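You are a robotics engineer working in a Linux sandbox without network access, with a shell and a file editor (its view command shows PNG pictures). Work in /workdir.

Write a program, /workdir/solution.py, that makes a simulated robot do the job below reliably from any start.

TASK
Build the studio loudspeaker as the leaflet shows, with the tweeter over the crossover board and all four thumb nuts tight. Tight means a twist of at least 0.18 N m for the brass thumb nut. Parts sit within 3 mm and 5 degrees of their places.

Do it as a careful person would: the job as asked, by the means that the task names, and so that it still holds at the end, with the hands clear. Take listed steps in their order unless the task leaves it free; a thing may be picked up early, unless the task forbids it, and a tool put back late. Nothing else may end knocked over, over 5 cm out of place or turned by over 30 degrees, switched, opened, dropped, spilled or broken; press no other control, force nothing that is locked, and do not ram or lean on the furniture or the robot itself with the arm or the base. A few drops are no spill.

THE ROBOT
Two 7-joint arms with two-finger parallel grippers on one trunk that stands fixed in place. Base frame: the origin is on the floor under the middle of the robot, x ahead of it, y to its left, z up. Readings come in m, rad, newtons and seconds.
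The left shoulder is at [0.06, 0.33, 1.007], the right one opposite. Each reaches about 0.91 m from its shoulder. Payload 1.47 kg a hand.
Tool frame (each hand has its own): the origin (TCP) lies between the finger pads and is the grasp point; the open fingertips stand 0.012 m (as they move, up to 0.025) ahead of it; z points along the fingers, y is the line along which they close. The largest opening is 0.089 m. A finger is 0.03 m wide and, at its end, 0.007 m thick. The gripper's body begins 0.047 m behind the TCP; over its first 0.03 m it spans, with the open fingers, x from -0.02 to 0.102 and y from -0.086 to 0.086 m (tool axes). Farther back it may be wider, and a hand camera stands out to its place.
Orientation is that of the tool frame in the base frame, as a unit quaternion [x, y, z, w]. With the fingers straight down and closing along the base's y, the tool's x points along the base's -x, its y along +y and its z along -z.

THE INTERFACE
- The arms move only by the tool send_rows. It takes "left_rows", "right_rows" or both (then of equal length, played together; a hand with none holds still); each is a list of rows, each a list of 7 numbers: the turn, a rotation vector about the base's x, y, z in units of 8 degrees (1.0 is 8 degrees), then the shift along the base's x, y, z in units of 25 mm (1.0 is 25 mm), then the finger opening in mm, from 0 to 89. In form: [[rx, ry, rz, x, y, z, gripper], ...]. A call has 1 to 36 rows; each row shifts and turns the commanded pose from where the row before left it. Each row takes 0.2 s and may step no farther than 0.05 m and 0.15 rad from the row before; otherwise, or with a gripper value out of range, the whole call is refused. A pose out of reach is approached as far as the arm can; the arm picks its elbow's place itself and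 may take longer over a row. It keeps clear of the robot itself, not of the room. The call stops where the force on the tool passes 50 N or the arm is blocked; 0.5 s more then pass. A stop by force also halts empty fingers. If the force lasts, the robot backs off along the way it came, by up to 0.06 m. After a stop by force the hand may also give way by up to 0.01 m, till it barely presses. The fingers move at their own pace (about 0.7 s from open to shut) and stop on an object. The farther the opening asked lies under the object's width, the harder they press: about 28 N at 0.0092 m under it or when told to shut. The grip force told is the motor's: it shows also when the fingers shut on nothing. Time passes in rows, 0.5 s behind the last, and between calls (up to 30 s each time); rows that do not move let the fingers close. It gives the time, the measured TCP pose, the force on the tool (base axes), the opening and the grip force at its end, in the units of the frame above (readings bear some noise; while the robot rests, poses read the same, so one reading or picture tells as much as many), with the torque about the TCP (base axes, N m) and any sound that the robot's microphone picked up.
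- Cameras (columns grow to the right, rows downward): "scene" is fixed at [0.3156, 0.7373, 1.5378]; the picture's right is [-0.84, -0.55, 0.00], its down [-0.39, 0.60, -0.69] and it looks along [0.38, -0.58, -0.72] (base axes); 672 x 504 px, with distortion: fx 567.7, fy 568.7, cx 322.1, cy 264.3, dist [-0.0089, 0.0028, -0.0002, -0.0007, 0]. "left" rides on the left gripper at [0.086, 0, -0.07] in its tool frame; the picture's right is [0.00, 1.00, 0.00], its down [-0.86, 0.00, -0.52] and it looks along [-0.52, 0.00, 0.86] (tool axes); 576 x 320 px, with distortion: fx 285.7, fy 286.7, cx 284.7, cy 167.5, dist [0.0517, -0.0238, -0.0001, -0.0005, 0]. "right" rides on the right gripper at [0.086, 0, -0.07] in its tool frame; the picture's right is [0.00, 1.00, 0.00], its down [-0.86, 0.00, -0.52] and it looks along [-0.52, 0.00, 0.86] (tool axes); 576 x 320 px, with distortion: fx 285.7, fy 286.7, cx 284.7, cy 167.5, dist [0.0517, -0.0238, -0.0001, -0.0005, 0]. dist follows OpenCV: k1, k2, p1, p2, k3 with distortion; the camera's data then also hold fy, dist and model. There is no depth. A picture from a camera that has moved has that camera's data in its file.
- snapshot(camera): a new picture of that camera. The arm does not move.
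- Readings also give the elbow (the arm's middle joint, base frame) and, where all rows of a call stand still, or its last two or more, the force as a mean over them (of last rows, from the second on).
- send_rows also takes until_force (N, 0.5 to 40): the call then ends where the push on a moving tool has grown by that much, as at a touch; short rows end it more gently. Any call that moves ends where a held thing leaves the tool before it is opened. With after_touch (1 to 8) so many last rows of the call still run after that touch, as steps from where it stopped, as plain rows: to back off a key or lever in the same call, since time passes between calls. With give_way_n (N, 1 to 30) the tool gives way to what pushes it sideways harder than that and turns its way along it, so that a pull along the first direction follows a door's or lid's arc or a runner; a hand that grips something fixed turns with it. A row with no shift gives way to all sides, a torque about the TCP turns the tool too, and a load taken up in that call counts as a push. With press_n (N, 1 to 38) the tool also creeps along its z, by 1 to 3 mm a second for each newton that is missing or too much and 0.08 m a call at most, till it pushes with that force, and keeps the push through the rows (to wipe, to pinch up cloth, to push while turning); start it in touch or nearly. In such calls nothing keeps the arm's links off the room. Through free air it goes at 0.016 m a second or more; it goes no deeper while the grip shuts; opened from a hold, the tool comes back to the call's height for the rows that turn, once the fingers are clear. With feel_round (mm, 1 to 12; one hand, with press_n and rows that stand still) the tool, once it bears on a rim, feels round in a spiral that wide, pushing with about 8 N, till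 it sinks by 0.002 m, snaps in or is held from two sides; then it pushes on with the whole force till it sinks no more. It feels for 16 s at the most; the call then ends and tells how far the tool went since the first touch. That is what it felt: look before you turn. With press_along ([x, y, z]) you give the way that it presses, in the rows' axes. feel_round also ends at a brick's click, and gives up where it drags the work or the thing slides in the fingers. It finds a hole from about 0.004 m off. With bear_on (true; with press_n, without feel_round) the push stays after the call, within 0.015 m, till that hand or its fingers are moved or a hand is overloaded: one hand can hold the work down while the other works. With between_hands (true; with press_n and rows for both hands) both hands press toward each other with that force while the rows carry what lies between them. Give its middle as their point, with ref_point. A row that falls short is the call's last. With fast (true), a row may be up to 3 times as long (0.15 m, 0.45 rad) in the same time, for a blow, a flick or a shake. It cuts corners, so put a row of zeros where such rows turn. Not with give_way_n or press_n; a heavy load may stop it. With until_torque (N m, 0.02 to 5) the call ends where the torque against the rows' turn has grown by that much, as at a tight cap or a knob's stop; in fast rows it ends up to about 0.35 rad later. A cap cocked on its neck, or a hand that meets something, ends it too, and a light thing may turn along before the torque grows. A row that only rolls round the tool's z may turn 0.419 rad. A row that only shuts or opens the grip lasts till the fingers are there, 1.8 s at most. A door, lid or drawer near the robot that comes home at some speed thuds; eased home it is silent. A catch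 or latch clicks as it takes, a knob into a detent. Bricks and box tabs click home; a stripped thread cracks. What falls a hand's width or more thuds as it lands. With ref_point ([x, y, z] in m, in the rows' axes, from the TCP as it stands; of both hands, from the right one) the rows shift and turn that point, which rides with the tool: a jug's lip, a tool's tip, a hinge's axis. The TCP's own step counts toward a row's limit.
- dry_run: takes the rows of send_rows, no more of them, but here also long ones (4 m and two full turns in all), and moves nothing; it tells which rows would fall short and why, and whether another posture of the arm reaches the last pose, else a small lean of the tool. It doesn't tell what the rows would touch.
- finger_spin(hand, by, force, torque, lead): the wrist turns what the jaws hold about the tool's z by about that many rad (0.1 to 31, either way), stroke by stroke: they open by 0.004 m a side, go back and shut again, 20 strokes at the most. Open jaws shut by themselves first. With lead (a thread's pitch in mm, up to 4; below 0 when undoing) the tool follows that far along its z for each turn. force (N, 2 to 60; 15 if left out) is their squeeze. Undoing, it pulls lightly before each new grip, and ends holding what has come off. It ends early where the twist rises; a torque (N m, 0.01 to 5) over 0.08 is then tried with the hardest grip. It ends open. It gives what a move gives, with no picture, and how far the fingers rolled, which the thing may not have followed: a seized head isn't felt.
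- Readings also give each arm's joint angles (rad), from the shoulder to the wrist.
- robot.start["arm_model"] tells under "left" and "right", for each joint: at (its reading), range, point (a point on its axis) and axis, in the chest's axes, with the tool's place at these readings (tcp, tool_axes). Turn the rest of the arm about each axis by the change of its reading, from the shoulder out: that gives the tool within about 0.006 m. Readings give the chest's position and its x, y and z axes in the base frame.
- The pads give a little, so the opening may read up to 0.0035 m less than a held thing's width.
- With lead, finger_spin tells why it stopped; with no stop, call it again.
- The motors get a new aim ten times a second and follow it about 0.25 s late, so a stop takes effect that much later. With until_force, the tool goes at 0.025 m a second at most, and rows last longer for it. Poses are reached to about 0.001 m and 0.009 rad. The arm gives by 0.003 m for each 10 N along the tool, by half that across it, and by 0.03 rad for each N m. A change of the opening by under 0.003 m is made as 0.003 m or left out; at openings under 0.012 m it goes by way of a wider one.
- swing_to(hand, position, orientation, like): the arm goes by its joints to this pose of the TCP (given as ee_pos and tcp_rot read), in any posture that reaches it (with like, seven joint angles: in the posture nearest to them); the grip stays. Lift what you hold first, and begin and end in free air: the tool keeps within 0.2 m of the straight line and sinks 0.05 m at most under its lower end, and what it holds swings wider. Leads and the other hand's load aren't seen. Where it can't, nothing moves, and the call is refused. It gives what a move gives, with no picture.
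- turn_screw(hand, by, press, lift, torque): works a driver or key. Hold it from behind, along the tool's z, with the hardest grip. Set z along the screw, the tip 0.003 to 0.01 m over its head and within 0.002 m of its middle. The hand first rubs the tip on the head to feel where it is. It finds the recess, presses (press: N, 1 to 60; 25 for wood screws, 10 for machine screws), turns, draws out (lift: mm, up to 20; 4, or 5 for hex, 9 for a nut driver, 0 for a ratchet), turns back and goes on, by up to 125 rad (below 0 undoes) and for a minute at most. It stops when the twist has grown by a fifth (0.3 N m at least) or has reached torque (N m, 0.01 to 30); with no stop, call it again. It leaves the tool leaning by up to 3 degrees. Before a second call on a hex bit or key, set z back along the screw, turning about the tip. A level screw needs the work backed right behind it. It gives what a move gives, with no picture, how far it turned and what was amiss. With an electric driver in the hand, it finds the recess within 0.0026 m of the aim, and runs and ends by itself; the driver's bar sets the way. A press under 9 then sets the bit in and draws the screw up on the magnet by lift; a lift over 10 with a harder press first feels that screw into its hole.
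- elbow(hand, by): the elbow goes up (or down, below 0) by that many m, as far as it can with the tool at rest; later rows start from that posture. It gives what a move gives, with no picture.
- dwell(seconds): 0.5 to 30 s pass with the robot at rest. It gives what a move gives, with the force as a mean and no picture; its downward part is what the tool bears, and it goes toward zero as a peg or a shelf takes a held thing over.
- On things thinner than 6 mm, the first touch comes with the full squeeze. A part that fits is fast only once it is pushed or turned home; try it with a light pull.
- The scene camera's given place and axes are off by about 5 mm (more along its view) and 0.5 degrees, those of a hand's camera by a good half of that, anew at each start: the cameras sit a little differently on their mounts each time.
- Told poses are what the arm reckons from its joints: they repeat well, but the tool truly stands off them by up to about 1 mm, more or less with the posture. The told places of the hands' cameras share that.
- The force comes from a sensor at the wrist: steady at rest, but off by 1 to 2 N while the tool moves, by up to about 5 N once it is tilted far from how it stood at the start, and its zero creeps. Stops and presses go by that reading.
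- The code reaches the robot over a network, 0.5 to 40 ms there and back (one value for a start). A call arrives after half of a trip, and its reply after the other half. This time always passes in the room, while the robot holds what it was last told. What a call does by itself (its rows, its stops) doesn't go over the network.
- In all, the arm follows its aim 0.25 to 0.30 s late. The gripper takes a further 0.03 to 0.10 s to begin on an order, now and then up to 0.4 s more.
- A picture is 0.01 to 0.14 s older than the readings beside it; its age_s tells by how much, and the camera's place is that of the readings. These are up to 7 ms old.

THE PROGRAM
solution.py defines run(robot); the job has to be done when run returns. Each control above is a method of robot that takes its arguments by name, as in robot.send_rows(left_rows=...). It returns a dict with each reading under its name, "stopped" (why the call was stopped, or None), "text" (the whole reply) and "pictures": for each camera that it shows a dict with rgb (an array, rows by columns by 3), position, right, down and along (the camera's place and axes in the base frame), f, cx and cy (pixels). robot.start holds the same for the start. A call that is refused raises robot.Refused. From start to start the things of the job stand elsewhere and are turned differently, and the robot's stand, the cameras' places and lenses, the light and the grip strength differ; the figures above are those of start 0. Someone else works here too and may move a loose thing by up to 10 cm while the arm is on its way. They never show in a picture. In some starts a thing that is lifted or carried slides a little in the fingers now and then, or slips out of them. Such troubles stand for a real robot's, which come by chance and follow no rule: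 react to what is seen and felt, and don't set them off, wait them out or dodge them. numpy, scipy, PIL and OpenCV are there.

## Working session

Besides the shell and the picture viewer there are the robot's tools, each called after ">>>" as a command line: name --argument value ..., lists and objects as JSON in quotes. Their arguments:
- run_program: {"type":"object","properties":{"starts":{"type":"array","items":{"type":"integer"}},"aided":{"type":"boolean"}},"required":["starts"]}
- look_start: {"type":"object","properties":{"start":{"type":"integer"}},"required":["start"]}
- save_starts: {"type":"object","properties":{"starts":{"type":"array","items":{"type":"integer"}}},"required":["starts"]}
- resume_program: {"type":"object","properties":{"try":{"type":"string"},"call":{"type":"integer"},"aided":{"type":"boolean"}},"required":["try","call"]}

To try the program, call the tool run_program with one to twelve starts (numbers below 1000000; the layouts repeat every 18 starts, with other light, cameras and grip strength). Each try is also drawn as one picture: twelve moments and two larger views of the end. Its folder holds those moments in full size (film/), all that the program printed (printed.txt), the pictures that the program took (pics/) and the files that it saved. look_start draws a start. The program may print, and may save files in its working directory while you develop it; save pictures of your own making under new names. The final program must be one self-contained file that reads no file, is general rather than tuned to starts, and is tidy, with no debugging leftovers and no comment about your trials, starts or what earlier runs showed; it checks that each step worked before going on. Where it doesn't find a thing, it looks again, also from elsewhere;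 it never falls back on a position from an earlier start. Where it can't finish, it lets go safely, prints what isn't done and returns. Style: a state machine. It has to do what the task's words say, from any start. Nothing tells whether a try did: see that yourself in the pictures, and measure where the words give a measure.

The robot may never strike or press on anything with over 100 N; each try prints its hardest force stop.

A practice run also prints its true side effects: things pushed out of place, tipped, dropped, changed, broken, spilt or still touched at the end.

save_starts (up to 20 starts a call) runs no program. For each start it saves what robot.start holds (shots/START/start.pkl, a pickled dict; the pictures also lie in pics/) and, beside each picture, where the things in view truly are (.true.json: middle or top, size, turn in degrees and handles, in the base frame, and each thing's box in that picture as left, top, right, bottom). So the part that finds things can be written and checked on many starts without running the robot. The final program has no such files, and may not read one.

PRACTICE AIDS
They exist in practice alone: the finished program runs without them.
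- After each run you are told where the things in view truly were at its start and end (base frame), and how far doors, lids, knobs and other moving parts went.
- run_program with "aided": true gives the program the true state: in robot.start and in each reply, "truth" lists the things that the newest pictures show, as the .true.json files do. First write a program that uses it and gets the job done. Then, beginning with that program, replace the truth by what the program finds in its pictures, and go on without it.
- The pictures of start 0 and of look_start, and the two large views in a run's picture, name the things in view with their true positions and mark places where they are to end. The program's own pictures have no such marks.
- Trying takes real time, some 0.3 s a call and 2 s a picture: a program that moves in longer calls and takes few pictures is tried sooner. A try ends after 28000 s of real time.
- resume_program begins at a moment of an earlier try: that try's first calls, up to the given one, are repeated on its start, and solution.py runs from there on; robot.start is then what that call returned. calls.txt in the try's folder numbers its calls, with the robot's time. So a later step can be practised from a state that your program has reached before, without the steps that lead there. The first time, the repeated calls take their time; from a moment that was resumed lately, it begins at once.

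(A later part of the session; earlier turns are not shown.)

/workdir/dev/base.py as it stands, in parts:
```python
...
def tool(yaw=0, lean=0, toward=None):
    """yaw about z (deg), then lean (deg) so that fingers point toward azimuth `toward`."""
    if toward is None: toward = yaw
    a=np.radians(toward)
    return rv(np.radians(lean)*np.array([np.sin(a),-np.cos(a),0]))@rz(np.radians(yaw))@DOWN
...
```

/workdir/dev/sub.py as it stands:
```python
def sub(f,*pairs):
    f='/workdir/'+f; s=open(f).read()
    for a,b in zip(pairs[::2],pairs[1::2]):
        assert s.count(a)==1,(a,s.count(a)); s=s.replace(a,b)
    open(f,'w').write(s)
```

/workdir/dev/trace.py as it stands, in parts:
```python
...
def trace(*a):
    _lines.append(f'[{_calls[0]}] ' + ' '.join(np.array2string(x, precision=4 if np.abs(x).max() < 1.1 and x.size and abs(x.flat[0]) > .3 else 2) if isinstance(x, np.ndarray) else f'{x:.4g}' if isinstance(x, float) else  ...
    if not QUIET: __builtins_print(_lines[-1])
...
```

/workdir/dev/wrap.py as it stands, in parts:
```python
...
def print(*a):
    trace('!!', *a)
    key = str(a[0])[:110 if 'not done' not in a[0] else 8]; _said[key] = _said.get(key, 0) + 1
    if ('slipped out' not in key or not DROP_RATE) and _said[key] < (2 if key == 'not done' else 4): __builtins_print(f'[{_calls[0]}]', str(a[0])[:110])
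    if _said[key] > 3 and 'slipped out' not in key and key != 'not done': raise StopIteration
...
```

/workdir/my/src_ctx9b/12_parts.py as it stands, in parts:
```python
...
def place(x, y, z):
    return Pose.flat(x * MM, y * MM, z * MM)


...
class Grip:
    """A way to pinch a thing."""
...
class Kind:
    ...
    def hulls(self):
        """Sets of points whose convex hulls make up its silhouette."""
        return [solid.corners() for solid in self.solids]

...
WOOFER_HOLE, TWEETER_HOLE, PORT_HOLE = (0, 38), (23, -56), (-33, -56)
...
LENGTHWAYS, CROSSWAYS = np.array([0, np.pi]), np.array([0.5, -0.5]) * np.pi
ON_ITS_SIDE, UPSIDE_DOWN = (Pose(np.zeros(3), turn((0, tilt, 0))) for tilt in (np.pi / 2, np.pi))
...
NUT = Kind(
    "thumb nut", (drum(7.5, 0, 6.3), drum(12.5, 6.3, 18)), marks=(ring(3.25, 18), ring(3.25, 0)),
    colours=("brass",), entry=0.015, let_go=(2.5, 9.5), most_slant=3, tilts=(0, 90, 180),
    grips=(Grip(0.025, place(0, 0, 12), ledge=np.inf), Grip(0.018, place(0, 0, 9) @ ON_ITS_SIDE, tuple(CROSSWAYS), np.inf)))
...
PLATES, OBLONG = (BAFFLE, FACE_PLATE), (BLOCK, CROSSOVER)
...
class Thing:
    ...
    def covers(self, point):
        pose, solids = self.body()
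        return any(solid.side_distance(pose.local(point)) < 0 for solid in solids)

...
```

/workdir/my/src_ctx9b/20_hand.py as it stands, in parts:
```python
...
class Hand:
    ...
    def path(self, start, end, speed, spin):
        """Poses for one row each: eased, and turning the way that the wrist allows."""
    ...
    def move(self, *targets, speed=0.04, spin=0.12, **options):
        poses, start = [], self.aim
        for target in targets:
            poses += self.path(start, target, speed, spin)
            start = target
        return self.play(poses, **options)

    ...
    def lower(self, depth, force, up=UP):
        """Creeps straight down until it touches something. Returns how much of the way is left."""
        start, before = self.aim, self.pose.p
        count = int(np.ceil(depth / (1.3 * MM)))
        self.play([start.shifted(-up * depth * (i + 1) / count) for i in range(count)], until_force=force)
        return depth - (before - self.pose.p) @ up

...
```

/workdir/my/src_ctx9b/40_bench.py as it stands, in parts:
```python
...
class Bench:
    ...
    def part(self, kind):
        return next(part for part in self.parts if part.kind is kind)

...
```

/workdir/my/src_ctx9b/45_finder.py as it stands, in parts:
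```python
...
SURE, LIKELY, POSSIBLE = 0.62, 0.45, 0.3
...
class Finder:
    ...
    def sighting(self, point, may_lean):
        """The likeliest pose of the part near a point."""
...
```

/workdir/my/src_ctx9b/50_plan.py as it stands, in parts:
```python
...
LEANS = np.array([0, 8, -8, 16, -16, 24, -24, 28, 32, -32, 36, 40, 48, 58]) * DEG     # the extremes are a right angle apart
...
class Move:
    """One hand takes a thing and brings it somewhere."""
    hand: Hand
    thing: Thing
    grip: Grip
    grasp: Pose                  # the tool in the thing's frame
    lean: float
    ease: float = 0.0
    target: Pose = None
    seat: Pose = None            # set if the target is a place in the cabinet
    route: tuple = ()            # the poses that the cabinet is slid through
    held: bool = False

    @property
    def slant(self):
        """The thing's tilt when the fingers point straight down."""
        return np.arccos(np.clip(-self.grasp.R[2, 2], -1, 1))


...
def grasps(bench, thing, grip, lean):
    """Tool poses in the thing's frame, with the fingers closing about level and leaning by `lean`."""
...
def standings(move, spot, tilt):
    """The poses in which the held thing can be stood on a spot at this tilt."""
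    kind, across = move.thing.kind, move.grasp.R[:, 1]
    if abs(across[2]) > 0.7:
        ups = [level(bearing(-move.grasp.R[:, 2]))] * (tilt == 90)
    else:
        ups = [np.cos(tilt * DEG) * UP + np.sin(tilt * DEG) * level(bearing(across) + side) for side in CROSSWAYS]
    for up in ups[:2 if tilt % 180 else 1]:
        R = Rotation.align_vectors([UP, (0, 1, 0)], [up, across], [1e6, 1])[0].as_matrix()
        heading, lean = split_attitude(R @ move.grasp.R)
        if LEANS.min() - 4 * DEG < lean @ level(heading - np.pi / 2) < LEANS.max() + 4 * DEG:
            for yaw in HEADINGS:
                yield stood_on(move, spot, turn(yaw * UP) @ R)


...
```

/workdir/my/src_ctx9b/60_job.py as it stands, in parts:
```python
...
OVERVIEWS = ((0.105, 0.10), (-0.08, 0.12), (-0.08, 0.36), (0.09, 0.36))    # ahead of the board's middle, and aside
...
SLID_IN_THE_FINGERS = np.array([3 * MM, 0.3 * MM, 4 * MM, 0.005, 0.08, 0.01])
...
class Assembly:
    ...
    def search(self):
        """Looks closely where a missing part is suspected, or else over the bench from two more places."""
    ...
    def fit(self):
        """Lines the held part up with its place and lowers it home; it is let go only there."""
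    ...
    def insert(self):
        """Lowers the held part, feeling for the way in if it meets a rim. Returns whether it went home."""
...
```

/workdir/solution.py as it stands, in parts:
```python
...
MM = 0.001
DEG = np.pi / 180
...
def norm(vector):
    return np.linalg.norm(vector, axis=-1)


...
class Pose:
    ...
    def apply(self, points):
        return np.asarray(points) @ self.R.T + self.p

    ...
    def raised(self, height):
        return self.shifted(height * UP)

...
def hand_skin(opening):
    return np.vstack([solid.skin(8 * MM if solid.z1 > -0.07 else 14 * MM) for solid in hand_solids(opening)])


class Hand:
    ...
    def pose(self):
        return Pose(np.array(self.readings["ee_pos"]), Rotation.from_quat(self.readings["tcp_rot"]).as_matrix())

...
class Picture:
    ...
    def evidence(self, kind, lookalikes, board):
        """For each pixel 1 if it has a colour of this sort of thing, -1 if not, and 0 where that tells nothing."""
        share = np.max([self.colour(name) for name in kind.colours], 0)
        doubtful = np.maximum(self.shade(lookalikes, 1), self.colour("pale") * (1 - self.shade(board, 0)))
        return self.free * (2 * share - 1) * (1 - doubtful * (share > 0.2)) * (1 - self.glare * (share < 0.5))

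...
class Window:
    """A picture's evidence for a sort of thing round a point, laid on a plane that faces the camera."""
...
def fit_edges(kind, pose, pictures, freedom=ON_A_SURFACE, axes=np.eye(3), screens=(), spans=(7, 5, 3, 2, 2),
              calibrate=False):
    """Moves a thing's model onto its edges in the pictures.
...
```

```bash
cd /workdir && sed -n 1720,2258p solution.py
```

```text
    SEARCH = auto()
    CHOOSE = auto()
    TAKE = auto()
    SLIDE = auto()
    SET_DOWN = auto()
    NUDGE = auto()
    FIT = auto()
    PRESS = auto()
    CHECK = auto()
    RUN_DOWN = auto()
    TIGHTEN = auto()
    RECOVER = auto()
    FINISH = auto()
    DONE = auto()


LOOK_DOWN = attitude(0, CAMERA_TILT, 0)
OVERVIEWS = ((0.105, 0.10), (-0.08, 0.12), (-0.08, 0.36), (0.09, 0.36))    # ahead of the board's middle, and aside
GOOD_FIT = 0.55
# How far a thing may be off what is known of it: three shifts and three turns.
JUST_LIFTED = np.array([0.4 * MM, 0.5 * MM, 0.15 * MM, 0.002, 0.004, 0.01])
HELD_STILL = np.array([0.05 * MM, 0.1 * MM, 0.05 * MM, FIXED, FIXED, FIXED])
SLID_IN_THE_FINGERS = np.array([3 * MM, 0.3 * MM, 4 * MM, 0.005, 0.08, 0.01])
ON_ITS_STUD = np.array([2 * MM, 2 * MM, 4 * MM, FIXED, FIXED, FIXED])

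SQUEEZE = 0.012              # how far under a thing's width the fingers are sent
RUN_DOWN_GAP = 0.8 * MM      # a nut is left this loose until all four are on, or the face plate would tilt
NEARLY_DOWN = 2.2 * MM
TWISTS = (0.26, 0.23, 0.21)  # N m; the lower ones where the fingers slip before the first is reached
CROSSWISE = (0, 3, 1, 2)
MOST_TROUBLES, MOST_STEPS = 16, 400


class Assembly:
    def __init__(self, robot):
        self.robot = robot
        self.hands = [Hand(robot, "left"), Hand(robot, "right")]
        self.hand = self.hands[0]        # the one that is at work
        self.bench = Bench()
        self.move = None
        self.overviews = []
        self.steps = 0
        self.searches = 0
        self.troubles = 0
        self.tightenings = 0
        self.tight_in_a_row = 0
        self.state = State.SURVEY

    def run(self):
        steps = {State.SURVEY: self.survey, State.SEARCH: self.search, State.CHOOSE: self.choose,
                 State.TAKE: self.take, State.SLIDE: self.slide, State.SET_DOWN: self.set_down,
                 State.NUDGE: self.nudge, State.FIT: self.fit, State.PRESS: self.press, State.CHECK: self.check,
                 State.RUN_DOWN: self.run_down, State.TIGHTEN: self.tighten,
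                 State.RECOVER: self.recover, State.FINISH: self.finish}
        while self.state is not State.DONE:
            self.steps += 1
            try:
                self.state = steps[self.state]()
            except (Trouble, self.robot.Refused, ValueError) as trouble:
                print(f"{self.state.name.lower()}: {trouble}")
                self.troubles += 1
                if self.state is State.FINISH:
                    self.state = State.DONE
                else:
                    self.state = State.RECOVER if self.troubles < MOST_TROUBLES + 4 else State.FINISH

    # -- states

    def survey(self):
        """Finds the kit, and learns from the two plates how each camera sits on its hand."""
        bench, pictures, self.overviews = self.bench, [], []
        for hand in self.hands:
            hand.straighten()
            for y in np.array([0.08, 0.27, 0.43]) + 0.02 * self.troubles:
                hand.go(Pose(np.array([0.58 + 0.02 * self.troubles, y * hand.sign, hand.drawn_in.p[2]]), LOOK_DOWN))
                pictures.append(hand.picture())
        overhead = Overhead(pictures, (0.68, 0), (0.27, 0.68))
        height = min(np.arange(0.62, 0.88, 0.01), key=lambda z: overhead.disagreement("board", z))
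        plates = [bench.part(kind) for kind in (BAFFLE, FACE_PLATE)]
        for plate in plates:
            plate.pose = first(guess for _, guess in overhead.candidates(plate.kind, height))
        if not all(plate.pose for plate in plates):
            raise Trouble("the plates are not in sight")
        plates.sort(key=lambda plate: -plate.pose.p[1])
        for hand, plate in zip(self.hands, plates):
            self.overviews += self.calibrate(hand, plate, [picture for picture in pictures if picture.hand is hand])
        height = np.mean([plate.pose.p[2] for plate in plates]) - PLATE_RISER
        guesses = [Pose.flat(*plate.pose.p[:2], height, wrap(plate.pose.yaw, np.pi)) @ place(-80, -275 * hand.sign, 0)
                   for hand, plate in zip(self.hands, plates)]
        fit = max((fit_edges(KIT_BOARD, guess, pictures, screens=bench.screens()) for guess in guesses),
                  key=lambda fit: fit.quality)
        if fit.quality < 0.6 * GOOD_FIT:
            raise Trouble("the kit board is not in sight")
        bench.board.pose = fit.pose
        search_bench(bench, self.overviews)
        return State.SEARCH

    def search(self):
        """Looks closely where a missing part is suspected, or else over the bench from two more places."""
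        bench = self.bench
        if not bench.missing:
            self.overviews, self.searches = [], 0
            return State.CHOOSE
        suspected = [part for part in bench.missing if part.look_at is not None]
        if suspected and bench.cabinet not in bench.missing:
            self.look_around(suspected[0])
            return State.SEARCH
        if self.searches == 2 * len(OVERVIEWS):
            return State.FINISH
        ahead, aside = OVERVIEWS[self.searches % len(OVERVIEWS)] + 0.04 * np.array([1, -1]) * (self.searches >= len(OVERVIEWS))
        self.searches += 1
        for hand in self.hands:
            self.travel(hand, hand.nearest(Pose(bench.board.pose.apply((ahead, aside * hand.sign, 0.26)), LOOK_DOWN)))
            self.overviews.append(hand.picture())
        search_bench(bench, self.overviews)
        return State.SEARCH

    def choose(self):
        """Decides on the next move: making room first, then the leaflet's steps in their order."""
        bench, self.move = self.bench, None
        if self.troubles > MOST_TROUBLES or self.steps > MOST_STEPS:
            return State.FINISH
        if bench.missing:
            return State.SEARCH
        if any(part.gap > NEARLY_DOWN for part in bench.parts):
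            return State.RUN_DOWN
        if not bench.loose:
            return State.FINISH if self.all_tight or self.tightenings >= 32 else State.TIGHTEN
        part = bench.due[0]
        if part.kind in PLATES and part.presses < 3 and bench.seat_taken(part.kind, part.pose, loosely=True):
            return State.PRESS
        self.move = plan_next(bench, self.hands)
        if not self.move:
            return State.NUDGE
        return State.TAKE

    def take(self):
        """Looks at the thing again from above and from close by, then grips it."""
        bench, move = self.bench, self.move
        hand, thing, kind = move.hand, move.thing, move.thing.kind
        if abs(hand.joints[2]) > MOST_TWIST:
            self.travel(hand, hand.drawn_in)
            hand.straighten()
        if move.seat and kind in PLATES:
            self.travel(hand, lifted(bench, move, move.target))
            self.look_at_work([hand.picture()])
        self.travel(hand, lifted(bench, move, thing.pose))
        pictures = [hand.picture()]
        if not self.look_again(thing, pictures):
            return State.CHOOSE
        hand.opening_aim = move.grip.width + move.grip.play
        up, clearance = approach(move)
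        hand.play([hand.aim] * 2)
        hand.go(*hand.downward((thing.pose @ move.grasp).shifted(clearance * up)), speed=0.025)
        pictures.append(hand.picture())
        if not self.look_again(thing, pictures):
            return State.CHOOSE
        tool = thing.pose @ move.grasp
        hand.settle(tool.shifted(clearance * up), 0.7 * MM)
        if hand.lower(clearance, 5, up) > 3 * MM:
            raise Trouble(f"the fingers met something on their way to the {kind.name}")
        across = hand.pose.R[:, 1]
        move.grasp = thing.pose.shifted(across * ((hand.pose.p - tool.p) @ across)).inverse() @ hand.pose
        hand.set_opening(move.grip.width - SQUEEZE)
        if not self.holds():
            raise Trouble(f"the fingers did not close on the {kind.name}")
        if move.route:
            return State.SLIDE
        move.held, thing.failed, thing.doubts = True, (), 0
        hand.go(hand.aim.raised(0.012), speed=0.006)
        return State.FIT if move.seat else State.SET_DOWN

    def slide(self):
        """Draws the cabinet over the board by its near wall."""
        move, hand, cabinet = self.move, self.hand, self.bench.cabinet
        start = hand.aim
        stopped = hand.move(*(start.shifted(pose.p - move.route[0].p) for pose in move.route[1:]),
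                            speed=0.005, until_force=20)
        end = hand.pose @ move.grasp.inverse()
        self.bench.put_cabinet(Pose.flat(*end.p[:2], cabinet.pose.p[2], end.yaw))
        cabinet.relays += 1
        self.let_go(0.02)
        self.look_again(cabinet, [hand.picture()])
        if stopped:
            raise Trouble("the cabinet met something on its way")
        return State.CHOOSE

    def set_down(self):
        """Puts the held thing on the board."""
        move, hand, thing = self.move, self.hand, self.move.thing
        margin = 0.010 if move.grip in thing.kind.grips else 0.022
        self.carry((move.target @ move.grasp).raised(margin + 0.005))
        self.look_at_load(JUST_LIFTED)
        hand.go(*hand.downward((move.target @ move.grasp).raised(margin)), speed=0.015)
        left = hand.lower(1.4 * margin, 2.5)
        thing.pose = move.target
        thing.relays += 1
        self.let_go(move.grip.play)
        self.look_again(thing, [hand.picture()])
        return State.CHOOSE

    def nudge(self):
        """No grip can be had: the fingertips push the part that holds things up to where it has more room."""
        bench, self.troubles = self.bench, self.troubles + 2
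        part = (bench.fallen_in + bench.due)[0]
        plan = part.kind not in PLATES and plan_nudge(bench, self.hands, part)
        for doubtful in bench.loose:
            if doubtful is part or doubtful.pose.tilt > 5 * DEG:
                doubtful.lose(doubtful.middle)
        if not plan:
            raise Trouble(f"there is no way to get at the {part.kind.name}")
        hand, tool, shift = plan
        self.touch(hand, tool)
        hand.move(hand.aim.shifted(shift), speed=0.003, until_force=5)
        hand.move(hand.aim.shifted(-0.005 * unit(shift)))
        self.withdraw()
        return State.CHOOSE

    def fit(self):
        """Lines the held part up with its place and lowers it home; it is let go only there."""
        move, thing = self.move, self.move.thing
        for _ in range(3):
            self.carry(lifted(self.bench, move, move.target))
            self.line_up()
            if self.insert():
                self.bench.seat(thing, move.seat)
                self.let_go(RELEASE_PLAY)
                return State.CHOOSE if thing.kind is NUT else State.CHECK
        self.bench.cabinet.lose(move.target.p)
        raise Trouble(f"the {thing.kind.name} does not go into its place")

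    def press(self):
        """A plate hangs on its studs: the fingertips press lightly on its high side and ease it round."""
        bench, plate = self.bench, self.bench.due[0]
        plate.presses += 1
        spot = max(plate.pose.apply(PRESS_SPOTS + UP * plate.kind.height), key=lambda point: point[2])
        hand = self.nearer_hand(spot)
        self.touch(hand, Pose(spot + UP * (tip_ahead(NEARLY_SHUT) - 0.012), attitude(bearing(spot - hand.shoulder))))
        hand.feel_down()
        self.withdraw()
        bench.seat(plate, plate.kind.seat)
        return State.CHECK

    def check(self):
        """Looks from all sides whether the newest part sits in its place."""
        bench, thing = self.bench, [part for part in self.bench.parts if part.seat][-1]
        seat, top = thing.seat, thing.pose.apply(UP * thing.kind.height)
        pictures = self.pictures_of(self.hand, top, 3, 0.17)
        if thing.kind not in PLATES:
            self.look_at_work(pictures)
        fit = fit_edges(thing.kind, thing.pose, pictures, IN_ITS_SEAT, screens=bench.screens(thing))
        thing.seat = None
        if fit.quality > GOOD_FIT and bench.seat_taken(thing.kind, fit.pose):
            bench.seat(thing, seat)
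        else:
            print(f"check: the {thing.kind.name} does not seem to sit in its place")
            thing.lose(top)
        return State.CHOOSE

    def run_down(self):
        """Spins a nut that was put on its stud down to just over the face plate."""
        nut = max(self.bench.parts, key=lambda part: part.gap)
        pose = self.look_at_nut(nut)
        if nut.gap > NEARLY_DOWN:
            self.screw(pose, min(nut.gap, THREAD_LENGTH) - RUN_DOWN_GAP)
        return State.CHOOSE

    def tighten(self):
        """Tightens one nut. They are taken crosswise, round after round, since each can ease the others."""
        seat = NUT_SEATS[CROSSWISE[self.tightenings % 4]]
        nut = next(part for part in self.bench.parts if part.seat is seat)
        in_a_row, self.tight_in_a_row = self.tight_in_a_row, 0
        self.tightenings += 1
        pose = self.look_at_nut(nut)
        if self.screw(pose, max(nut.gap, 0) + 2 * THREAD_PITCH, torque=TWISTS[min(nut.slips, 2)]):
            self.tight_in_a_row = in_a_row + (nut.gap < NEARLY_DOWN)
        else:
            nut.slips += 1
        return State.CHOOSE

    def recover(self):
        """Puts back what the hand still holds, or else frees the hand and has the thing looked for."""
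        hand, move = self.hand, self.move
        if not self.bench.board.pose:
            return State.SURVEY if self.troubles < 3 else State.FINISH
        hand.aim = hand.pose
        if move and move.held and self.holds() and move.target is not move.thing.pose:
            move.seat, move.target = None, move.thing.pose
            return State.SET_DOWN
        self.give_up_move()
        return State.CHOOSE

    def finish(self):
        """Tells what is not done, and takes the hands away."""
        for part in self.bench.loose:
            print(f"not done: the {part.kind.name} is not in its place")
        if not self.all_tight:
            print("not done: the thumb nuts are not all tight")
        if self.bench.board.pose:
            self.give_up_move()
            for hand in self.hands:
                self.travel(hand, hand.parked)
            for hand in self.hands:
                hand.go(hand.looking_on)
        return State.DONE

    @property
    def all_tight(self):
        return self.tightenings >= 12 and self.tight_in_a_row >= 8

    # -- moving

    def nearer_hand(self, point):
        return max(self.hands, key=lambda hand: hand.spare_reach(Pose(point, attitude(bearing(point - hand.shoulder)))))

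    def travel(self, hand, target, opening=WIDE_OPEN):
        """Moves an empty hand over everything to the target, with the other hand out of its way."""
        other = self.hand
        if other.flipped:
            other.move(*self.over_everything(other, Pose(other.drawn_in.p + (0.13, -0.08 * other.sign, 0.02), other.aim.R)))
            other.straighten()
        if other is not hand and norm(other.aim.p - other.parked.p) > 0.01:
            other.go(*self.over_everything(other, other.parked))
        self.hand, way = hand, self.over_everything(hand, target)
        if norm(way[0].p - hand.aim.p) > 5 * MM:
            hand.go(way.pop(0))
        hand.opening_aim = opening
        hand.go(*way)

    def touch(self, hand, tool):
        """Brings the nearly shut fingers down to this pose, or until they meet something."""
        self.travel(hand, hand.nearest(tool.at_height(self.bench.safe_height + 0.035)), NEARLY_SHUT)
        hand.go(*hand.downward(tool.raised(0.02)), speed=0.015)
        hand.lower(0.02, 3)

    def carry(self, target):
        way = low_way(self.bench, self.move, target)
        if way[0].p[2] > self.hand.aim.p[2] + 2 * MM:
            self.hand.go(way[0], speed=0.02)
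        self.hand.go(*way[1:], target, speed=0.026)

    def depth(self, hand):
        """How far a hand reaches down among the things on the bench."""
        return max(self.bench.safe_height - hand.aim.apply(hand_skin(round(hand.opening_aim, 3)))[:, 2].min(), 0)

    def over_everything(self, hand, target):
        start = hand.nearest(hand.aim.raised(self.depth(hand))) if self.depth(hand) else hand.aim
        if start.p[2] > target.p[2]:
            return [start, hand.nearest(target.at_height(start.p[2])), target]
        return [start, hand.nearest(start.at_height(min(target.p[2], start.p[2] + 0.04))), target]

    def holds(self):
        return abs(self.hand.opening - self.move.grip.width) < 0.6 * SQUEEZE + 2 * MM

    def let_go(self, play):
        self.move.held = False
        self.hand.set_opening(max(self.hand.opening, self.move.grip.width) + play)
        self.withdraw()

    def give_up_move(self):
        """Gives up the move at hand: what is held is lowered onto whatever is under it, and the hand is freed."""
        hand, move = self.hand, self.move
        if move and move.held and self.holds():
            hand.lower(hand.pose.p[2] - self.bench.board.pose.p[2], 3)
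        if move and move.held:
            move.thing.lose((hand.pose @ move.grasp.inverse()).apply(move.thing.kind.centre))
        elif move and move.thing.pose and not move.thing.seat:
            move.thing.failed += ((move.thing.pose @ move.grasp).R,)
            move.thing.lose(move.thing.middle)
        self.move = None
        hand.set_opening(hand.opening + RELEASE_PLAY)
        self.withdraw()

    def withdraw(self):
        hand = self.hand
        if self.depth(hand):
            hand.move(hand.aim.shifted(0.02 * way_out(hand.aim)), speed=0.008)
            hand.go(self.over_everything(hand, hand.aim)[0], speed=0.025)
        hand.set_opening(WIDE_OPEN)

    def line_up(self):
        """Brings the held part to just over its place, by pictures that show them both."""
        move, hand, kind = self.move, self.hand, self.move.thing.kind
        pictures = []
        for _ in range(5):
            pictures.append(self.look_at_load(HELD_STILL if pictures else JUST_LIFTED))
            if kind not in PLATES and len(pictures) <= 2:
                self.look_at_work(pictures)
            seat = self.bench.cabinet.pose @ move.seat
            move.target = min(turned(kind, seat), key=lambda pose: abs(wrap(pose.yaw - move.target.yaw)))
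            tool = (move.target @ move.grasp).raised(kind.entry + 5 * MM)
            miss, twist = tool.p - hand.pose.p, turn_vector(tool.R @ hand.pose.R.T)
            if abs(miss[2]) < 2 * MM and norm(miss[:2]) < 0.5 * MM and norm(twist) < 0.6 * DEG:
                return
            hand.go(*hand.downward(tool), speed=0.015)
            hand.settle(tool, 0.3 * MM)

    def insert(self):
        """Lowers the held part, feeling for the way in if it meets a rim. Returns whether it went home."""
        move, hand = self.move, self.hand
        deepest, deep_enough = (move.target @ move.grasp).p[2] + MM * np.array(move.thing.kind.let_go)
        hand.lower(hand.pose.p[2] - deepest, 4)
        if hand.pose.p[2] > deep_enough:
            hand.feel_down()
        if not self.holds():
            raise Trouble(f"the {move.thing.kind.name} has slipped out")
        return hand.pose.p[2] < deep_enough

    def screw(self, pose, travel, **limit):
        """Screws the nut at `pose` down by `travel` at most. Returns whether the twist rose to the limit."""
        hand, angle = self.hand, 2 * np.pi * travel / THREAD_PITCH
        grip = nut_grip(hand, pose)
        hand.opening_aim = NUT.grips[0].width + 0.014
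        hand.play([hand.aim] * 2)
        hand.settle(grip.raised(0.014), 0.4 * MM)
        if hand.lower(0.014, 5) > 3 * MM:
            raise Trouble("the fingers met something on their way to a nut")
        for _ in range(3):
            reply = hand.spin(min(angle, 31), lead=THREAD_PITCH / MM, **limit)
            angle -= reply["fingers rolled"]
            if reply["stopped"] or angle < 0.5:
                break
        hand.go(hand.aim.raised(0.025), speed=0.01)
        hand.unwind()
        return "torque asked" in (reply["stopped"] or "")

    # -- looking

    def calibrate(self, hand, plate, pictures):
        """Solves for the error of a camera's mount together with a plate's pose. Returns the pictures used."""
        free = [0.02, 0.02, 0.02, FIXED, FIXED, 0.3]
        plate.pose = fit_edges(plate.kind, plate.pose, pictures, free, spans=(9, 7, 5, 3)).pose
        for heading, lean, back, up in ((-90, 0, 0.025, 0.13), (0, 28, 0, 0.12), (0, 0, 0.025, 0.11), (90, 0, 0.025, 0.13)):
            view = Pose(plate.pose.p + (-back, 0, up), attitude(heading * DEG * hand.sign, lean * DEG, 0))
            hand.go(hand.nearest(view))
            pictures.append(hand.picture())
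        hand.go(hand.aim.at_height(hand.parked.p[2] - 0.06).shifted((-0.06, 0, 0)), hand.parked)
        fit = fit_edges(plate.kind, plate.pose, pictures, [*free[:3], 0.004, 0.004, 0.3],
                        spans=(12, 9, 7, 5, 3, 2, 2), calibrate=True)
        if fit.quality < GOOD_FIT:
            raise Trouble(f"the {plate.kind.name} is not where it seemed to be")
        plate.pose = plate.rails = Pose.flat(*fit.pose.p, fit.pose.yaw)
        return pictures

    def pictures_of(self, hand, point, count, distance):
        pictures = []
        for tool in viewpoints(self.bench, hand, point, count, distance):
            self.travel(hand, tool)
            pictures.append(hand.picture())
        return pictures

    def look_around(self, part):
        """Looks from all sides for a part near where it is suspected, and again from closer by if that leaves doubt."""
        bench, kind = self.bench, part.kind
        point, part.look_at = part.look_at, None
        for distance, reach, enough in ((0.21, 0.17, SURE), (0.15, 0.05, LIKELY * 0.85 ** part.doubts)):
            point = np.r_[point[:2], bench.top(point) + 0.015]
            pictures = self.pictures_of(self.nearer_hand(point), point, 4, distance + kind.radius)
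            sighting = pictures and Finder(bench, part, pictures).find(point, [reach + kind.radius] * 2, may_lean=True)
            if not sighting:
                return
            point, aimed_at = sighting.pose.apply(kind.centre), point
            if sighting.confidence > enough and norm((point - aimed_at)[:2]) < 0.06:
                break
        else:
            part.doubts += 1
            return
        part.pose, seat = sighting.pose, part in bench.due and bench.seat_taken(kind, sighting.pose)
        if seat:
            bench.seat(part, seat)
        for other in bench.loose:
            if other is not part and other.pose and norm(other.middle - point) < 0.1 + kind.radius:
                fit = fit_edges(other.kind, other.pose, pictures, ON_THE_BOARD, screens=bench.screens(other))
                if fit.count > 60 and fit.quality < 0.5 * GOOD_FIT:
                    other.lose(other.middle)

    def look_again(self, thing, pictures):
        """Refines where a thing lies. Returns whether it is still where it was thought to be."""
        bench, old = self.bench, thing.pose
        fit = refit(thing, pictures, bench.screens(thing))
        if min(fit.quality, fit.worst / 0.7) < GOOD_FIT * 0.85 ** thing.doubts:
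            thing.doubts += 1
            thing.lose(thing.middle)
            return False
        thing.pose = fit.pose
        if thing is bench.cabinet:
            bench.put_cabinet(fit.pose)
        return norm(fit.pose.p - old.p) < 6 * MM

    def look_at_load(self, freedom):
        """Takes a picture and measures in it how the held thing sits in the fingers."""
        move, kind, picture = self.move, self.move.thing.kind, self.hand.picture()
        if not self.holds():
            raise Trouble(f"the {kind.name} has slipped out")
        tool, screens = picture.tool, self.bench.screens(move.thing)
        expected = tool @ move.grasp.inverse()
        fit = fit_edges(kind, expected, [picture], freedom, tool.R, screens, spans=(5, 3, 2, 2))
        slid = max((fit_edges(kind, expected.raised(-drop), [picture], SLID_IN_THE_FINGERS, tool.R, screens, (10, 7, 5, 3, 2, 2))
                    for drop in (0, 3 * MM, 7 * MM)), key=lambda fit: fit.quality)
        far = norm(fit.pose.apply(kind.middle) - expected.apply(kind.middle)) > 1.8 * MM
        if slid.quality > max(fit.quality + (0 if far else 0.2), GOOD_FIT):
            fit = slid
        if fit.quality > GOOD_FIT:
            move.grasp = fit.pose.inverse() @ tool
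        picture.load = [(tool @ move.grasp.inverse(), kind.solids)]
        return picture

    def look_at_work(self, pictures):
        """Measures where the cabinet stands, by the uppermost edges of what is built."""
        bench, top = self.bench, self.bench.uppermost
        screens = bench.screens(top, *(part for part in bench.loose if self.move and part is self.move.thing))
        fit = refit(top, pictures, screens)
        if fit.count > 40 and fit.quality > GOOD_FIT:
            bench.put_cabinet(fit.pose @ top.pose.inverse() @ bench.cabinet.pose)
        elif fit.count > 100 and fit.quality < 0.6 * GOOD_FIT:
            bench.cabinet.lose(top.pose.p)
            raise Trouble("the cabinet is not where it was")

    def look_at_nut(self, nut):
        """Measures from two sides how high a nut stands on its stud. Returns its pose, with a hand over it."""
        bench, pictures = self.bench, []
        hand = self.nearer_hand(nut.middle)
        over = nut_grip(hand, nut.pose).at_height(bench.safe_height + 0.022)
        inward = np.sign(wrap(bearing(bench.cabinet.pose.p - over.p) - bearing(over.p - hand.shoulder)))
        for aside in (-100 * DEG * inward, 0):
            self.travel(hand, Pose(over.p, turn(aside * UP) @ over.R), 0.06)
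            pictures.append(hand.picture())
        self.look_at_work(pictures)
        fit = max((fit_edges(NUT, nut.pose.raised(gap), pictures, ON_ITS_STUD, screens=bench.screens(nut, bench.cabinet))
                   for gap in (0, 3 * MM, 6 * MM, 12 * MM)), key=lambda fit: fit.quality)
        if fit.quality < 0.7 * GOOD_FIT or norm((fit.pose.p - nut.pose.p)[:2]) > 4 * MM:
            nut.lose(nut.middle)
            raise Trouble("a nut is not on its stud")
        nut.gap = fit.pose.p[2] - nut.pose.p[2]
        return fit.pose


def run(robot):
    Assembly(robot).run()
```

```bash
cd /workdir && cat > my/lint.py <<'E'
import ast,re,sys,collections
src=open('solution.py').read(); t=ast.parse(src)
names=collections.Counter(n.id for n in ast.walk(t) if isinstance(n,ast.Name) and isinstance(n.ctx,ast.Load))
attrs=collections.Counter(n.attr for n in ast.walk(t) if isinstance(n,ast.Attribute) and isinstance(n.ctx,ast.Load))
kw=collections.Counter(k.arg for n in ast.walk(t) if isinstance(n,ast.Call) for k in n.keywords)
for n in t.body:
    if isinstance(n,(ast.FunctionDef,ast.ClassDef)) and not names[n.name]: print('unused top',n.name)
    if isinstance(n,ast.Assign):
        for x in ast.walk(n):
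            if isinstance(x,ast.Name) and isinstance(x.ctx,ast.Store) and not names[x.id]: print('unused const',x.id)
    if isinstance(n,(ast.Import,ast.ImportFrom)):
        for a in n.names:
            if not names[a.asname or a.name]: print('unused import',a.name)
    if isinstance(n,ast.ClassDef):
        for m in n.body:
            if isinstance(m,ast.FunctionDef) and not attrs[m.name] and not m.name.startswith('__'): print('unused method',n.name,m.name)
            if isinstance(m,ast.AnnAssign) and not attrs[m.target.id]: print('unused field',n.name,m.target.id)
for n in ast.walk(t):
    if isinstance(n,ast.Attribute) and isinstance(n.ctx,ast.Store) and not attrs[n.attr]: print('unused attr',n.attr,n.lineno)
    if isinstance(n,ast.FunctionDef):
        loads={x.id for x in ast.walk(n) if isinstance(x,ast.Name) and isinstance(x.ctx,ast.Load)}
        for x in ast.walk(n):
            if isinstance(x,ast.Name) and isinstance(x.ctx,ast.Store) and x.id not in loads and x.id!='_': print('unused local',n.name,x.id,x.lineno)
        for a in n.args.args:
            if a.arg not in loads and a.arg!='self': print('unused arg',n.name,a.arg)
for i,l in enumerate(src.split('\n'),1):
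    if len(l)>128: print('long',i,len(l))
    if re.search(r'\b(say|trace|shown|truth|open\(|pickle|TODO|debug|trial)\b',l): print('word',i,l.strip())
E
python3 my/lint.py; grep -n "left = hand.lower" -A3 src/60_job.py; sed -n 930,995p solution.py
```

```text
unused method Hand force
unused field Move lean
unused top run
unused local standings kind 1501
unused local set_down left 1914
long 382 131
word 956 shown = cv2.filter2D(seen, -1, mask, borderType=cv2.BORDER_CONSTANT)
word 958 score = score * np.clip((agree + 0.25 * unseen * (1 - shown)) / (0.25 + 0.75 * shown), 0, 1)
long 1031 132
long 1107 134
long 1252 132
long 1614 129
long 2217 129
208:        left = hand.lower(1.4 * margin, 2.5)
209-        trace("  set down", left, hand.force)  #D
210-        thing.pose = move.target
211-        thing.relays += 1

    def plane(self, colour, z):
        shares, weights = map(np.array, zip(*self.views(colour, z)))
        return (shares * weights).sum(0) / (weights.sum(0) + 1e-6), (weights.sum(0) > 1e-3).astype(np.float32)

    def disagreement(self, colour, z):
        """How much the pictures differ about this colour if it lies at this height."""
        shares, weights = map(np.array, zip(*self.views(colour, z)))
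        mean = (shares * weights).sum(0) / (weights.sum(0) + 1e-6)
        return (weights * (shares - mean) ** 2).sum() / ((weights * shares).sum() + 1e-6)

    def candidates(self, kind, floor):
        """The likeliest poses, with their scores, of a big flat thing that stands at the height `floor`."""
        half = int((kind.radius + 0.02) / self.CELL) + 2
        steps = np.arange(-half, half + 1) * self.CELL
        stencil = np.stack(np.meshgrid(steps, steps, [0.0], indexing="ij"), -1)[:, :, 0]
        maps = [self.plane(patch.colour, floor + patch.z) for patch in kind.patches]
        best, best_yaw = np.zeros(self.grid.shape[:2]), np.zeros(self.grid.shape[:2])
        for yaw in np.arange(0, kind.symmetry, 1.6 * self.CELL / kind.radius):
            local, score = stencil @ turn(yaw * UP), 1.0
            for patch, (share, seen) in zip(kind.patches, maps):
                mask = np.any([s.side_distance(local) < 0 for s in patch.inside], 0)
                for solid in patch.outside:
                    mask &= solid.side_distance(local) > 0
                mask = mask.astype(np.float32) / mask.sum()
                agree = cv2.filter2D(share if patch.present else seen - share, -1, mask, borderType=cv2.BORDER_CONSTANT)
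                shown = cv2.filter2D(seen, -1, mask, borderType=cv2.BORDER_CONSTANT)
                unseen = 0.3 if patch.present else 0.6
                score = score * np.clip((agree + 0.25 * unseen * (1 - shown)) / (0.25 + 0.75 * shown), 0, 1)
            best_yaw = np.where(score > best, yaw, best_yaw)
            best = np.maximum(best, score)
        found, best = [], best ** (2 / len(maps))
        while len(found) < 3 and best.max() > 0.45:
            at = np.unravel_index(np.argmax(best), best.shape)
            found.append((best[at], Pose.flat(*self.grid[at], floor, wrap(best_yaw[at]))))
            best[norm(self.grid - self.grid[at]) < 0.03] = 0
        return found


# ------------------------------------------------------- what lies on the bench

ENOUGH_ROOM = 12 * MM
LEAST_CONFIDENCE = 0.34      # colour score times edge quality, for the cabinet to count as found
PLATE_RISER = 16 * MM


class Bench:
    """Where each thing of the kit lies, as far as it is known."""

    def __init__(self):
        self.board, self.cabinet = Thing(KIT_BOARD), Thing(CABINET)
        self.parts = [Thing(kind) for kind in LEAFLET_ORDER]

    def part(self, kind):
        return next(part for part in self.parts if part.kind is kind)

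    @property
    def loose(self):
        return [part for part in self.parts if not part.seat]

    @property
    def movable(self):
        """The loose parts that can be put anywhere on the board."""
        return [part for part in self.loose if part.kind not in PLATES]

    @property
```

```bash
cd /workdir && grep -n "\.lean\b\|Move(" src/*.py dev/*.py build.py | head -20; grep -n "\.force\b" src/*.py dev/*.py | head; grep -n "def force" -B1 -A2 src/20_hand.py; cat dev/sub.py; cat build.py; cat my/sum.sh
```

```text
src/50_plan.py:200:        moves = [Move(hand, thing, grip, grasp, lean) for grasp in grasps(bench, thing, grip, lean)]
src/50_plan.py:211:    return any(room_at(bench, Move(hand, thing, grip, grasp, lean), thing.pose, grip.play) > room
dev/trace.py:57:        job.move = Move(hand=hand, thing=thing, **{k: _dec(v) for k, v in d.items()})
src/60_job.py:176:        trace("  grip", hand.opening, hand.readings["grip_force"], hand.force, (hand.pose.p - tool.p) / MM, np.array(hand.readings["joint angles"][:3]))  #D
src/60_job.py:191:        trace("  slid", stopped, hand.force)  #D
src/60_job.py:209:        trace("  set down", left, hand.force)  #D
src/60_job.py:423:        trace("  short by", (hand.pose.p[2] - (move.target @ move.grasp).p[2]) / MM, hand.force, (hand.pose.p - (move.target @ move.grasp).p)[:2] / MM)  #D
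src/60_job.py:426:            trace("  felt; short by", (hand.pose.p[2] - (move.target @ move.grasp).p[2]) / MM, hand.force, (hand.pose.p - (move.target @ move.grasp).p)[:2] / MM)  #D
61-    @property
62:    def force(self):
63-        return np.array(self.readings["ft_force"])
64-
def sub(f,*pairs):
    f='/workdir/'+f; s=open(f).read()
    for a,b in zip(pairs[::2],pairs[1::2]):
        assert s.count(a)==1,(a,s.count(a)); s=s.replace(a,b)
    open(f,'w').write(s)
"""build.py final | dev [extra.py] [--resume RUN CALL]"""
import os,sys,glob,pickle,zlib,base64,re
src=''.join(open(f).read() for f in sorted(glob.glob('/workdir/src/*.py')))
a=sys.argv[1:]
if a[0]=='final':
    src=''.join(l for l in src.splitlines(True) if not l.rstrip().endswith('#D'))
else:
    src+=open('/workdir/dev/trace.py').read()+open('/workdir/dev/wrap.py').read()
    if '--resume' in a:
        i=a.index('--resume'); run,call=a[i+1],int(a[i+2]); a=a[:i]
        S=pickle.load(open(f'/workdir/runs/{run}/states.pkl','rb')); key=[k for k in S if k[0]==call and k[1].startswith(os.environ.get('S',''))][0]
        n=int(re.search(r'start(\d+)',run).group(1))%18
        st=pickle.load(open(f'/workdir/shots/{n}/start.pkl','rb')); st={k:v for k,v in st.items() if k!='pictures'}
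        src+=f"RESUME = {base64.b64encode(zlib.compress(pickle.dumps((call,st,S[key])))).decode()!r}\n"; print(key)
    for f in a[1:]: src+=open(f).read()
open('/workdir/solution.py','w').write(src); compile(src,'s','exec')
#!/bin/bash
# sum.sh PREFIX : near misses of a batch
for r in /workdir/runs/$1_*; do echo "== $(basename $r) $(grep -c felt $r/trace.txt) felt; $(grep -E 'flipped|NUDGE|!!' $r/trace.txt | grep -v '== ' | cut -c1-${W:-45} | sed 's/  */ /g' | tr '\n' ';')"; grep -E "finger_spin" $r/trace.txt | sed -E 's/.*finger_spin //; s/the twist at the wrist rose to the torque asked for/OK/; s/it turns too hard, or the strokes slip, at about/SLIP/; s/None.*/-/; s/ \|.*//; s/the commanded pose.*//' | cut -c1-40 | tr '\n' ' '; echo; done
```

```bash
cd /workdir && cp -r src my/src_ctx10a && sed -n 45,60p dev/trace.py && grep -n "lean" src/60_job.py dev/wrap.py dev/trace.py | head && python3 - <<'E'
import sys; sys.path.insert(0,'dev')
from sub import sub
sub('src/20_hand.py','''    @property
    def force(self):
        return np.array(self.readings["ft_force"])

''','''    @property  #D
    def force(self):  #D
        return np.array(self.readings["ft_force"])  #D
#D
''')
sub('src/50_plan.py','''    grasp: Pose                  # the tool in the thing's frame
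    lean: float
''','''    grasp: Pose                  # the tool in the thing's frame
''','Move(hand, thing, grip, grasp, lean) for','Move(hand, thing, grip, grasp) for','Move(hand, thing, grip, grasp, lean), thing.pose','Move(hand, thing, grip, grasp), thing.pose',
'    kind, across = move.thing.kind, move.grasp.R[:, 1]\n','    across = move.grasp.R[:, 1]\n')
sub('src/60_job.py','''        left = hand.lower(1.4 * margin, 2.5)
        trace("  set down", left, hand.force)  #D
''','''        hand.lower(1.4 * margin, 2.5)
        trace("  set down", hand.force)  #D
''')
E
grep -n "move.lean\|\.lean" src/*.py dev/*.py my/t32.py my/t45.py | head; awk 'length>126 {print FILENAME": "FNR": "length}' src/*.py | head -30
```

```text
def STOP(job): return False
def restore(job, s):
    b = job.bench; things = [b.board, b.cabinet, *b.parts]
    for t, d in zip(things, s['things']):
        for k, v in d.items(): setattr(t, k, _dec(v))
    for k, y in ((BAFFLE, 275), (FACE_PLATE, -275)):
        if b.board.pose and not b.part(k).rails: b.part(k).rails = b.board.pose @ place(79, y, 16)
    for h, d in zip(job.hands, s['hands']):
        for k, v in d.items():
            if k not in ('parked', 'drawn_in'): setattr(h, k, _dec(v))
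    if s['move']:
        d = dict(s['move']); hand, thing = job.hands[d.pop('hand')], things[d.pop('thing')]
        job.move = Move(hand=hand, thing=thing, **{k: _dec(v) for k, v in d.items()})
    vars(job).update(s['job']); job.state = State[s['state']]
    job.hand = job.hands[s['hand']] if 'hand' in s else job.move.hand if job.move else job.hands[0]
def note_drop(thing, point, pictures):
src/60_job.py:456:        for heading, lean, back, up in ((-90, 0, 0.025, 0.13), (0, 28, 0, 0.12), (0, 0, 0.025, 0.11), (90, 0, 0.025, 0.13)):
src/60_job.py:457:            view = Pose(plate.pose.p + (-back, 0, up), attitude(heading * DEG * hand.sign, lean * DEG, 0))
src/60_job.py:484:            sighting = pictures and Finder(bench, part, pictures).find(point, [reach + kind.radius] * 2, may_lean=True)
src/45_finder.py:92:            ways.append((self.guesses(windows, point, kind.leanings, False)[:5], LEANING, 0.065))
src/12_parts.py: 272: 131
src/40_bench.py: 65: 132
src/40_bench.py: 141: 134
src/45_finder.py: 128: 143
src/45_finder.py: 129: 132
src/50_plan.py: 100: 127
src/50_plan.py: 356: 129
src/60_job.py: 119: 127
src/60_job.py: 176: 156
src/60_job.py: 267: 160
src/60_job.py: 356: 157
src/60_job.py: 423: 155
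src/60_job.py: 426: 165
src/60_job.py: 442: 153
src/60_job.py: 487: 127
src/60_job.py: 509: 161
src/60_job.py: 528: 129
src/60_job.py: 531: 209
src/60_job.py: 546: 144
```

```bash
cd /workdir && sed -i "s/d = dict(s\['move'\]); hand, thing/d = dict(s['move']); d.pop('lean', 0); hand, thing/" dev/trace.py && python3 build.py final && python3 my/lint.py; awk 'length>124 {print FNR": "$0}' solution.py
```

```text
unused top run
long 382 131
word 952 shown = cv2.filter2D(seen, -1, mask, borderType=cv2.BORDER_CONSTANT)
word 954 score = score * np.clip((agree + 0.25 * unseen * (1 - shown)) / (0.25 + 0.75 * shown), 0, 1)
long 1027 132
long 1103 134
long 1248 132
long 1609 129
long 2212 129
331:     strips = [Grip((70 - near) * MM, place(side * (70 + near) / 2, WOOFER_HOLE[1], 3), tuple(CROSSWAYS), 0.009, 0.012, 4 * MM)
382:     tilts=(0, 69, 180), grips=(Grip(0.046, place(0, 0, 31), ledge=0.006), Grip(0.0405, place(0, 0, 7) @ UPSIDE_DOWN, ledge=0.012)))
1027:         most_height, most_tilt = (17 * MM, 12 * DEG) if loosely or kind is NUT else (2.5 * MM, (1.2 if kind in PLATES else 3) * DEG)
1103:         plates = [plate.pose.apply(plate.kind.hulls[0])[:, 2].max() if plate.pose else top + 0.07 for plate in map(self.part, PLATES)]
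1176:         return {picture: Window(picture, self.evidence[picture], self.kind, point, ground, self.screens) for picture in near}
1248:         if sighting and sighting.confidence > LIKELY and sighting.pose.tilt < 5 * DEG and not bench.cabinet.covers(sighting.pose.p):
1353:     return min((pose @ move.grasp).apply(hand_skin(move.grip.width))[:, 2].min(), pose.apply(move.thing.kind.rims)[:, 2].min())
1464:                for lean, grip, hand in product(LEANS, thing.kind.grips, hands) for grasp in grasps(bench, thing, grip, lean))
1609:     neighbours = sorted((part for part in bench.movable if part is not thing), key=lambda part: norm(part.middle - thing.middle))
1824:         ahead, aside = OVERVIEWS[self.searches % len(OVERVIEWS)] + 0.04 * np.array([1, -1]) * (self.searches >= len(OVERVIEWS))
2212:         slid = max((fit_edges(kind, expected.raised(-drop), [picture], SLID_IN_THE_FINGERS, tool.R, screens, (10, 7, 5, 3, 2, 2))
```

```bash
cd /workdir && python3 - <<'E'
import sys; sys.path.insert(0,'dev')
from sub import sub
sub('src/12_parts.py','''    strips = [Grip((70 - near) * MM, place(side * (70 + near) / 2, WOOFER_HOLE[1], 3), tuple(CROSSWAYS), 0.009, 0.012, 4 * MM)
              for side in (-1, 1)]''','''    strips = [Grip((70 - near) * MM, place(side * (70 + near) / 2, WOOFER_HOLE[1], 3), tuple(CROSSWAYS),
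                   ledge=0.009, play=0.012, drawback=4 * MM) for side in (-1, 1)]''',
'''    tilts=(0, 69, 180), grips=(Grip(0.046, place(0, 0, 31), ledge=0.006), Grip(0.0405, place(0, 0, 7) @ UPSIDE_DOWN, ledge=0.012)))''',
'''    tilts=(0, 69, 180),
    grips=(Grip(0.046, place(0, 0, 31), ledge=0.006), Grip(0.0405, place(0, 0, 7) @ UPSIDE_DOWN, ledge=0.012)))''')
sub('src/40_bench.py','''        most_height, most_tilt = (17 * MM, 12 * DEG) if loosely or kind is NUT else (2.5 * MM, (1.2 if kind in PLATES else 3) * DEG)
''','''        most_height, most_tilt = 2.5 * MM, (1.2 if kind in PLATES else 3) * DEG
        if loosely or kind is NUT:
            most_height, most_tilt = 17 * MM, 12 * DEG
''','''        plates = [plate.pose.apply(plate.kind.hulls[0])[:, 2].max() if plate.pose else top + 0.07 for plate in map(self.part, PLATES)]
''','''        plates = [plate.pose.apply(plate.kind.hulls[0])[:, 2].max() if plate.pose else top + 0.07
                  for plate in map(self.part, PLATES)]
''')
sub('src/45_finder.py','''        return {picture: Window(picture, self.evidence[picture], self.kind, point, ground, self.screens) for picture in near}
''','''        return {picture: Window(picture, self.evidence[picture], self.kind, point, ground, self.screens)
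                for picture in near}
''','''        if sighting and sighting.confidence > LIKELY and sighting.pose.tilt < 5 * DEG and not bench.cabinet.covers(sighting.pose.p):
''','''        plain = sighting and sighting.pose.tilt < 5 * DEG and not bench.cabinet.covers(sighting.pose.p)
        if plain and sighting.confidence > LIKELY:
''')
sub('src/50_plan.py','''    return min((pose @ move.grasp).apply(hand_skin(move.grip.width))[:, 2].min(), pose.apply(move.thing.kind.rims)[:, 2].min())
''','''    fingers = (pose @ move.grasp).apply(hand_skin(move.grip.width))
    return min(fingers[:, 2].min(), pose.apply(move.thing.kind.rims)[:, 2].min())
''','''               for lean, grip, hand in product(LEANS, thing.kind.grips, hands) for grasp in grasps(bench, thing, grip, lean))
''','''               for lean, grip, hand in product(LEANS, thing.kind.grips, hands)
               for grasp in grasps(bench, thing, grip, lean))
''','''    neighbours = sorted((part for part in bench.movable if part is not thing), key=lambda part: norm(part.middle - thing.middle))
''','''    neighbours = sorted((part for part in bench.movable if part is not thing),
                        key=lambda part: norm(part.middle - thing.middle))
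''')
sub('src/60_job.py','''        ahead, aside = OVERVIEWS[self.searches % len(OVERVIEWS)] + 0.04 * np.array([1, -1]) * (self.searches >= len(OVERVIEWS))
        self.searches += 1
''','''        rounds, index = divmod(self.searches, len(OVERVIEWS))
        ahead, aside = OVERVIEWS[index] + rounds * np.array([0.04, -0.04])
        self.searches += 1
''','''        slid = max((fit_edges(kind, expected.raised(-drop), [picture], SLID_IN_THE_FINGERS, tool.R, screens, (10, 7, 5, 3, 2, 2))
                    for drop in (0, 3 * MM, 7 * MM)), key=lambda fit: fit.quality)
''','''        slid = max((fit_edges(kind, expected.raised(-drop), [picture], SLID_IN_THE_FINGERS, tool.R, screens,
                              spans=(10, 7, 5, 3, 2, 2)) for drop in (0, 3 * MM, 7 * MM)), key=lambda fit: fit.quality)
''')
E
python3 build.py final && python3 my/lint.py; awk 'length>124 {print FNR": "$0}' solution.py; diff my/final_042.py solution.py | grep -c '^[<>]'; OMP_NUM_THREADS=1 timeout 60 python3 -c "import solution; print('ok')"; grep -n "^$" solution.py | awk -F: 'NR>2 && $1==p+1 && p==pp+1 {print "triple blank",$1} {pp=p;p=$1}'; sed -n '/def opening/,/def flipped/p' solution.py
```

```text
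unused top run
word 953 shown = cv2.filter2D(seen, -1, mask, borderType=cv2.BORDER_CONSTANT)
word 955 score = score * np.clip((agree + 0.25 * unseen * (1 - shown)) / (0.25 + 0.75 * shown), 0, 1)
49
ok
    def opening(self):
        return self.readings["opening"]

    @property
    def joints(self):
        return self.readings["joint angles"]

    @property
    def flipped(self):
```

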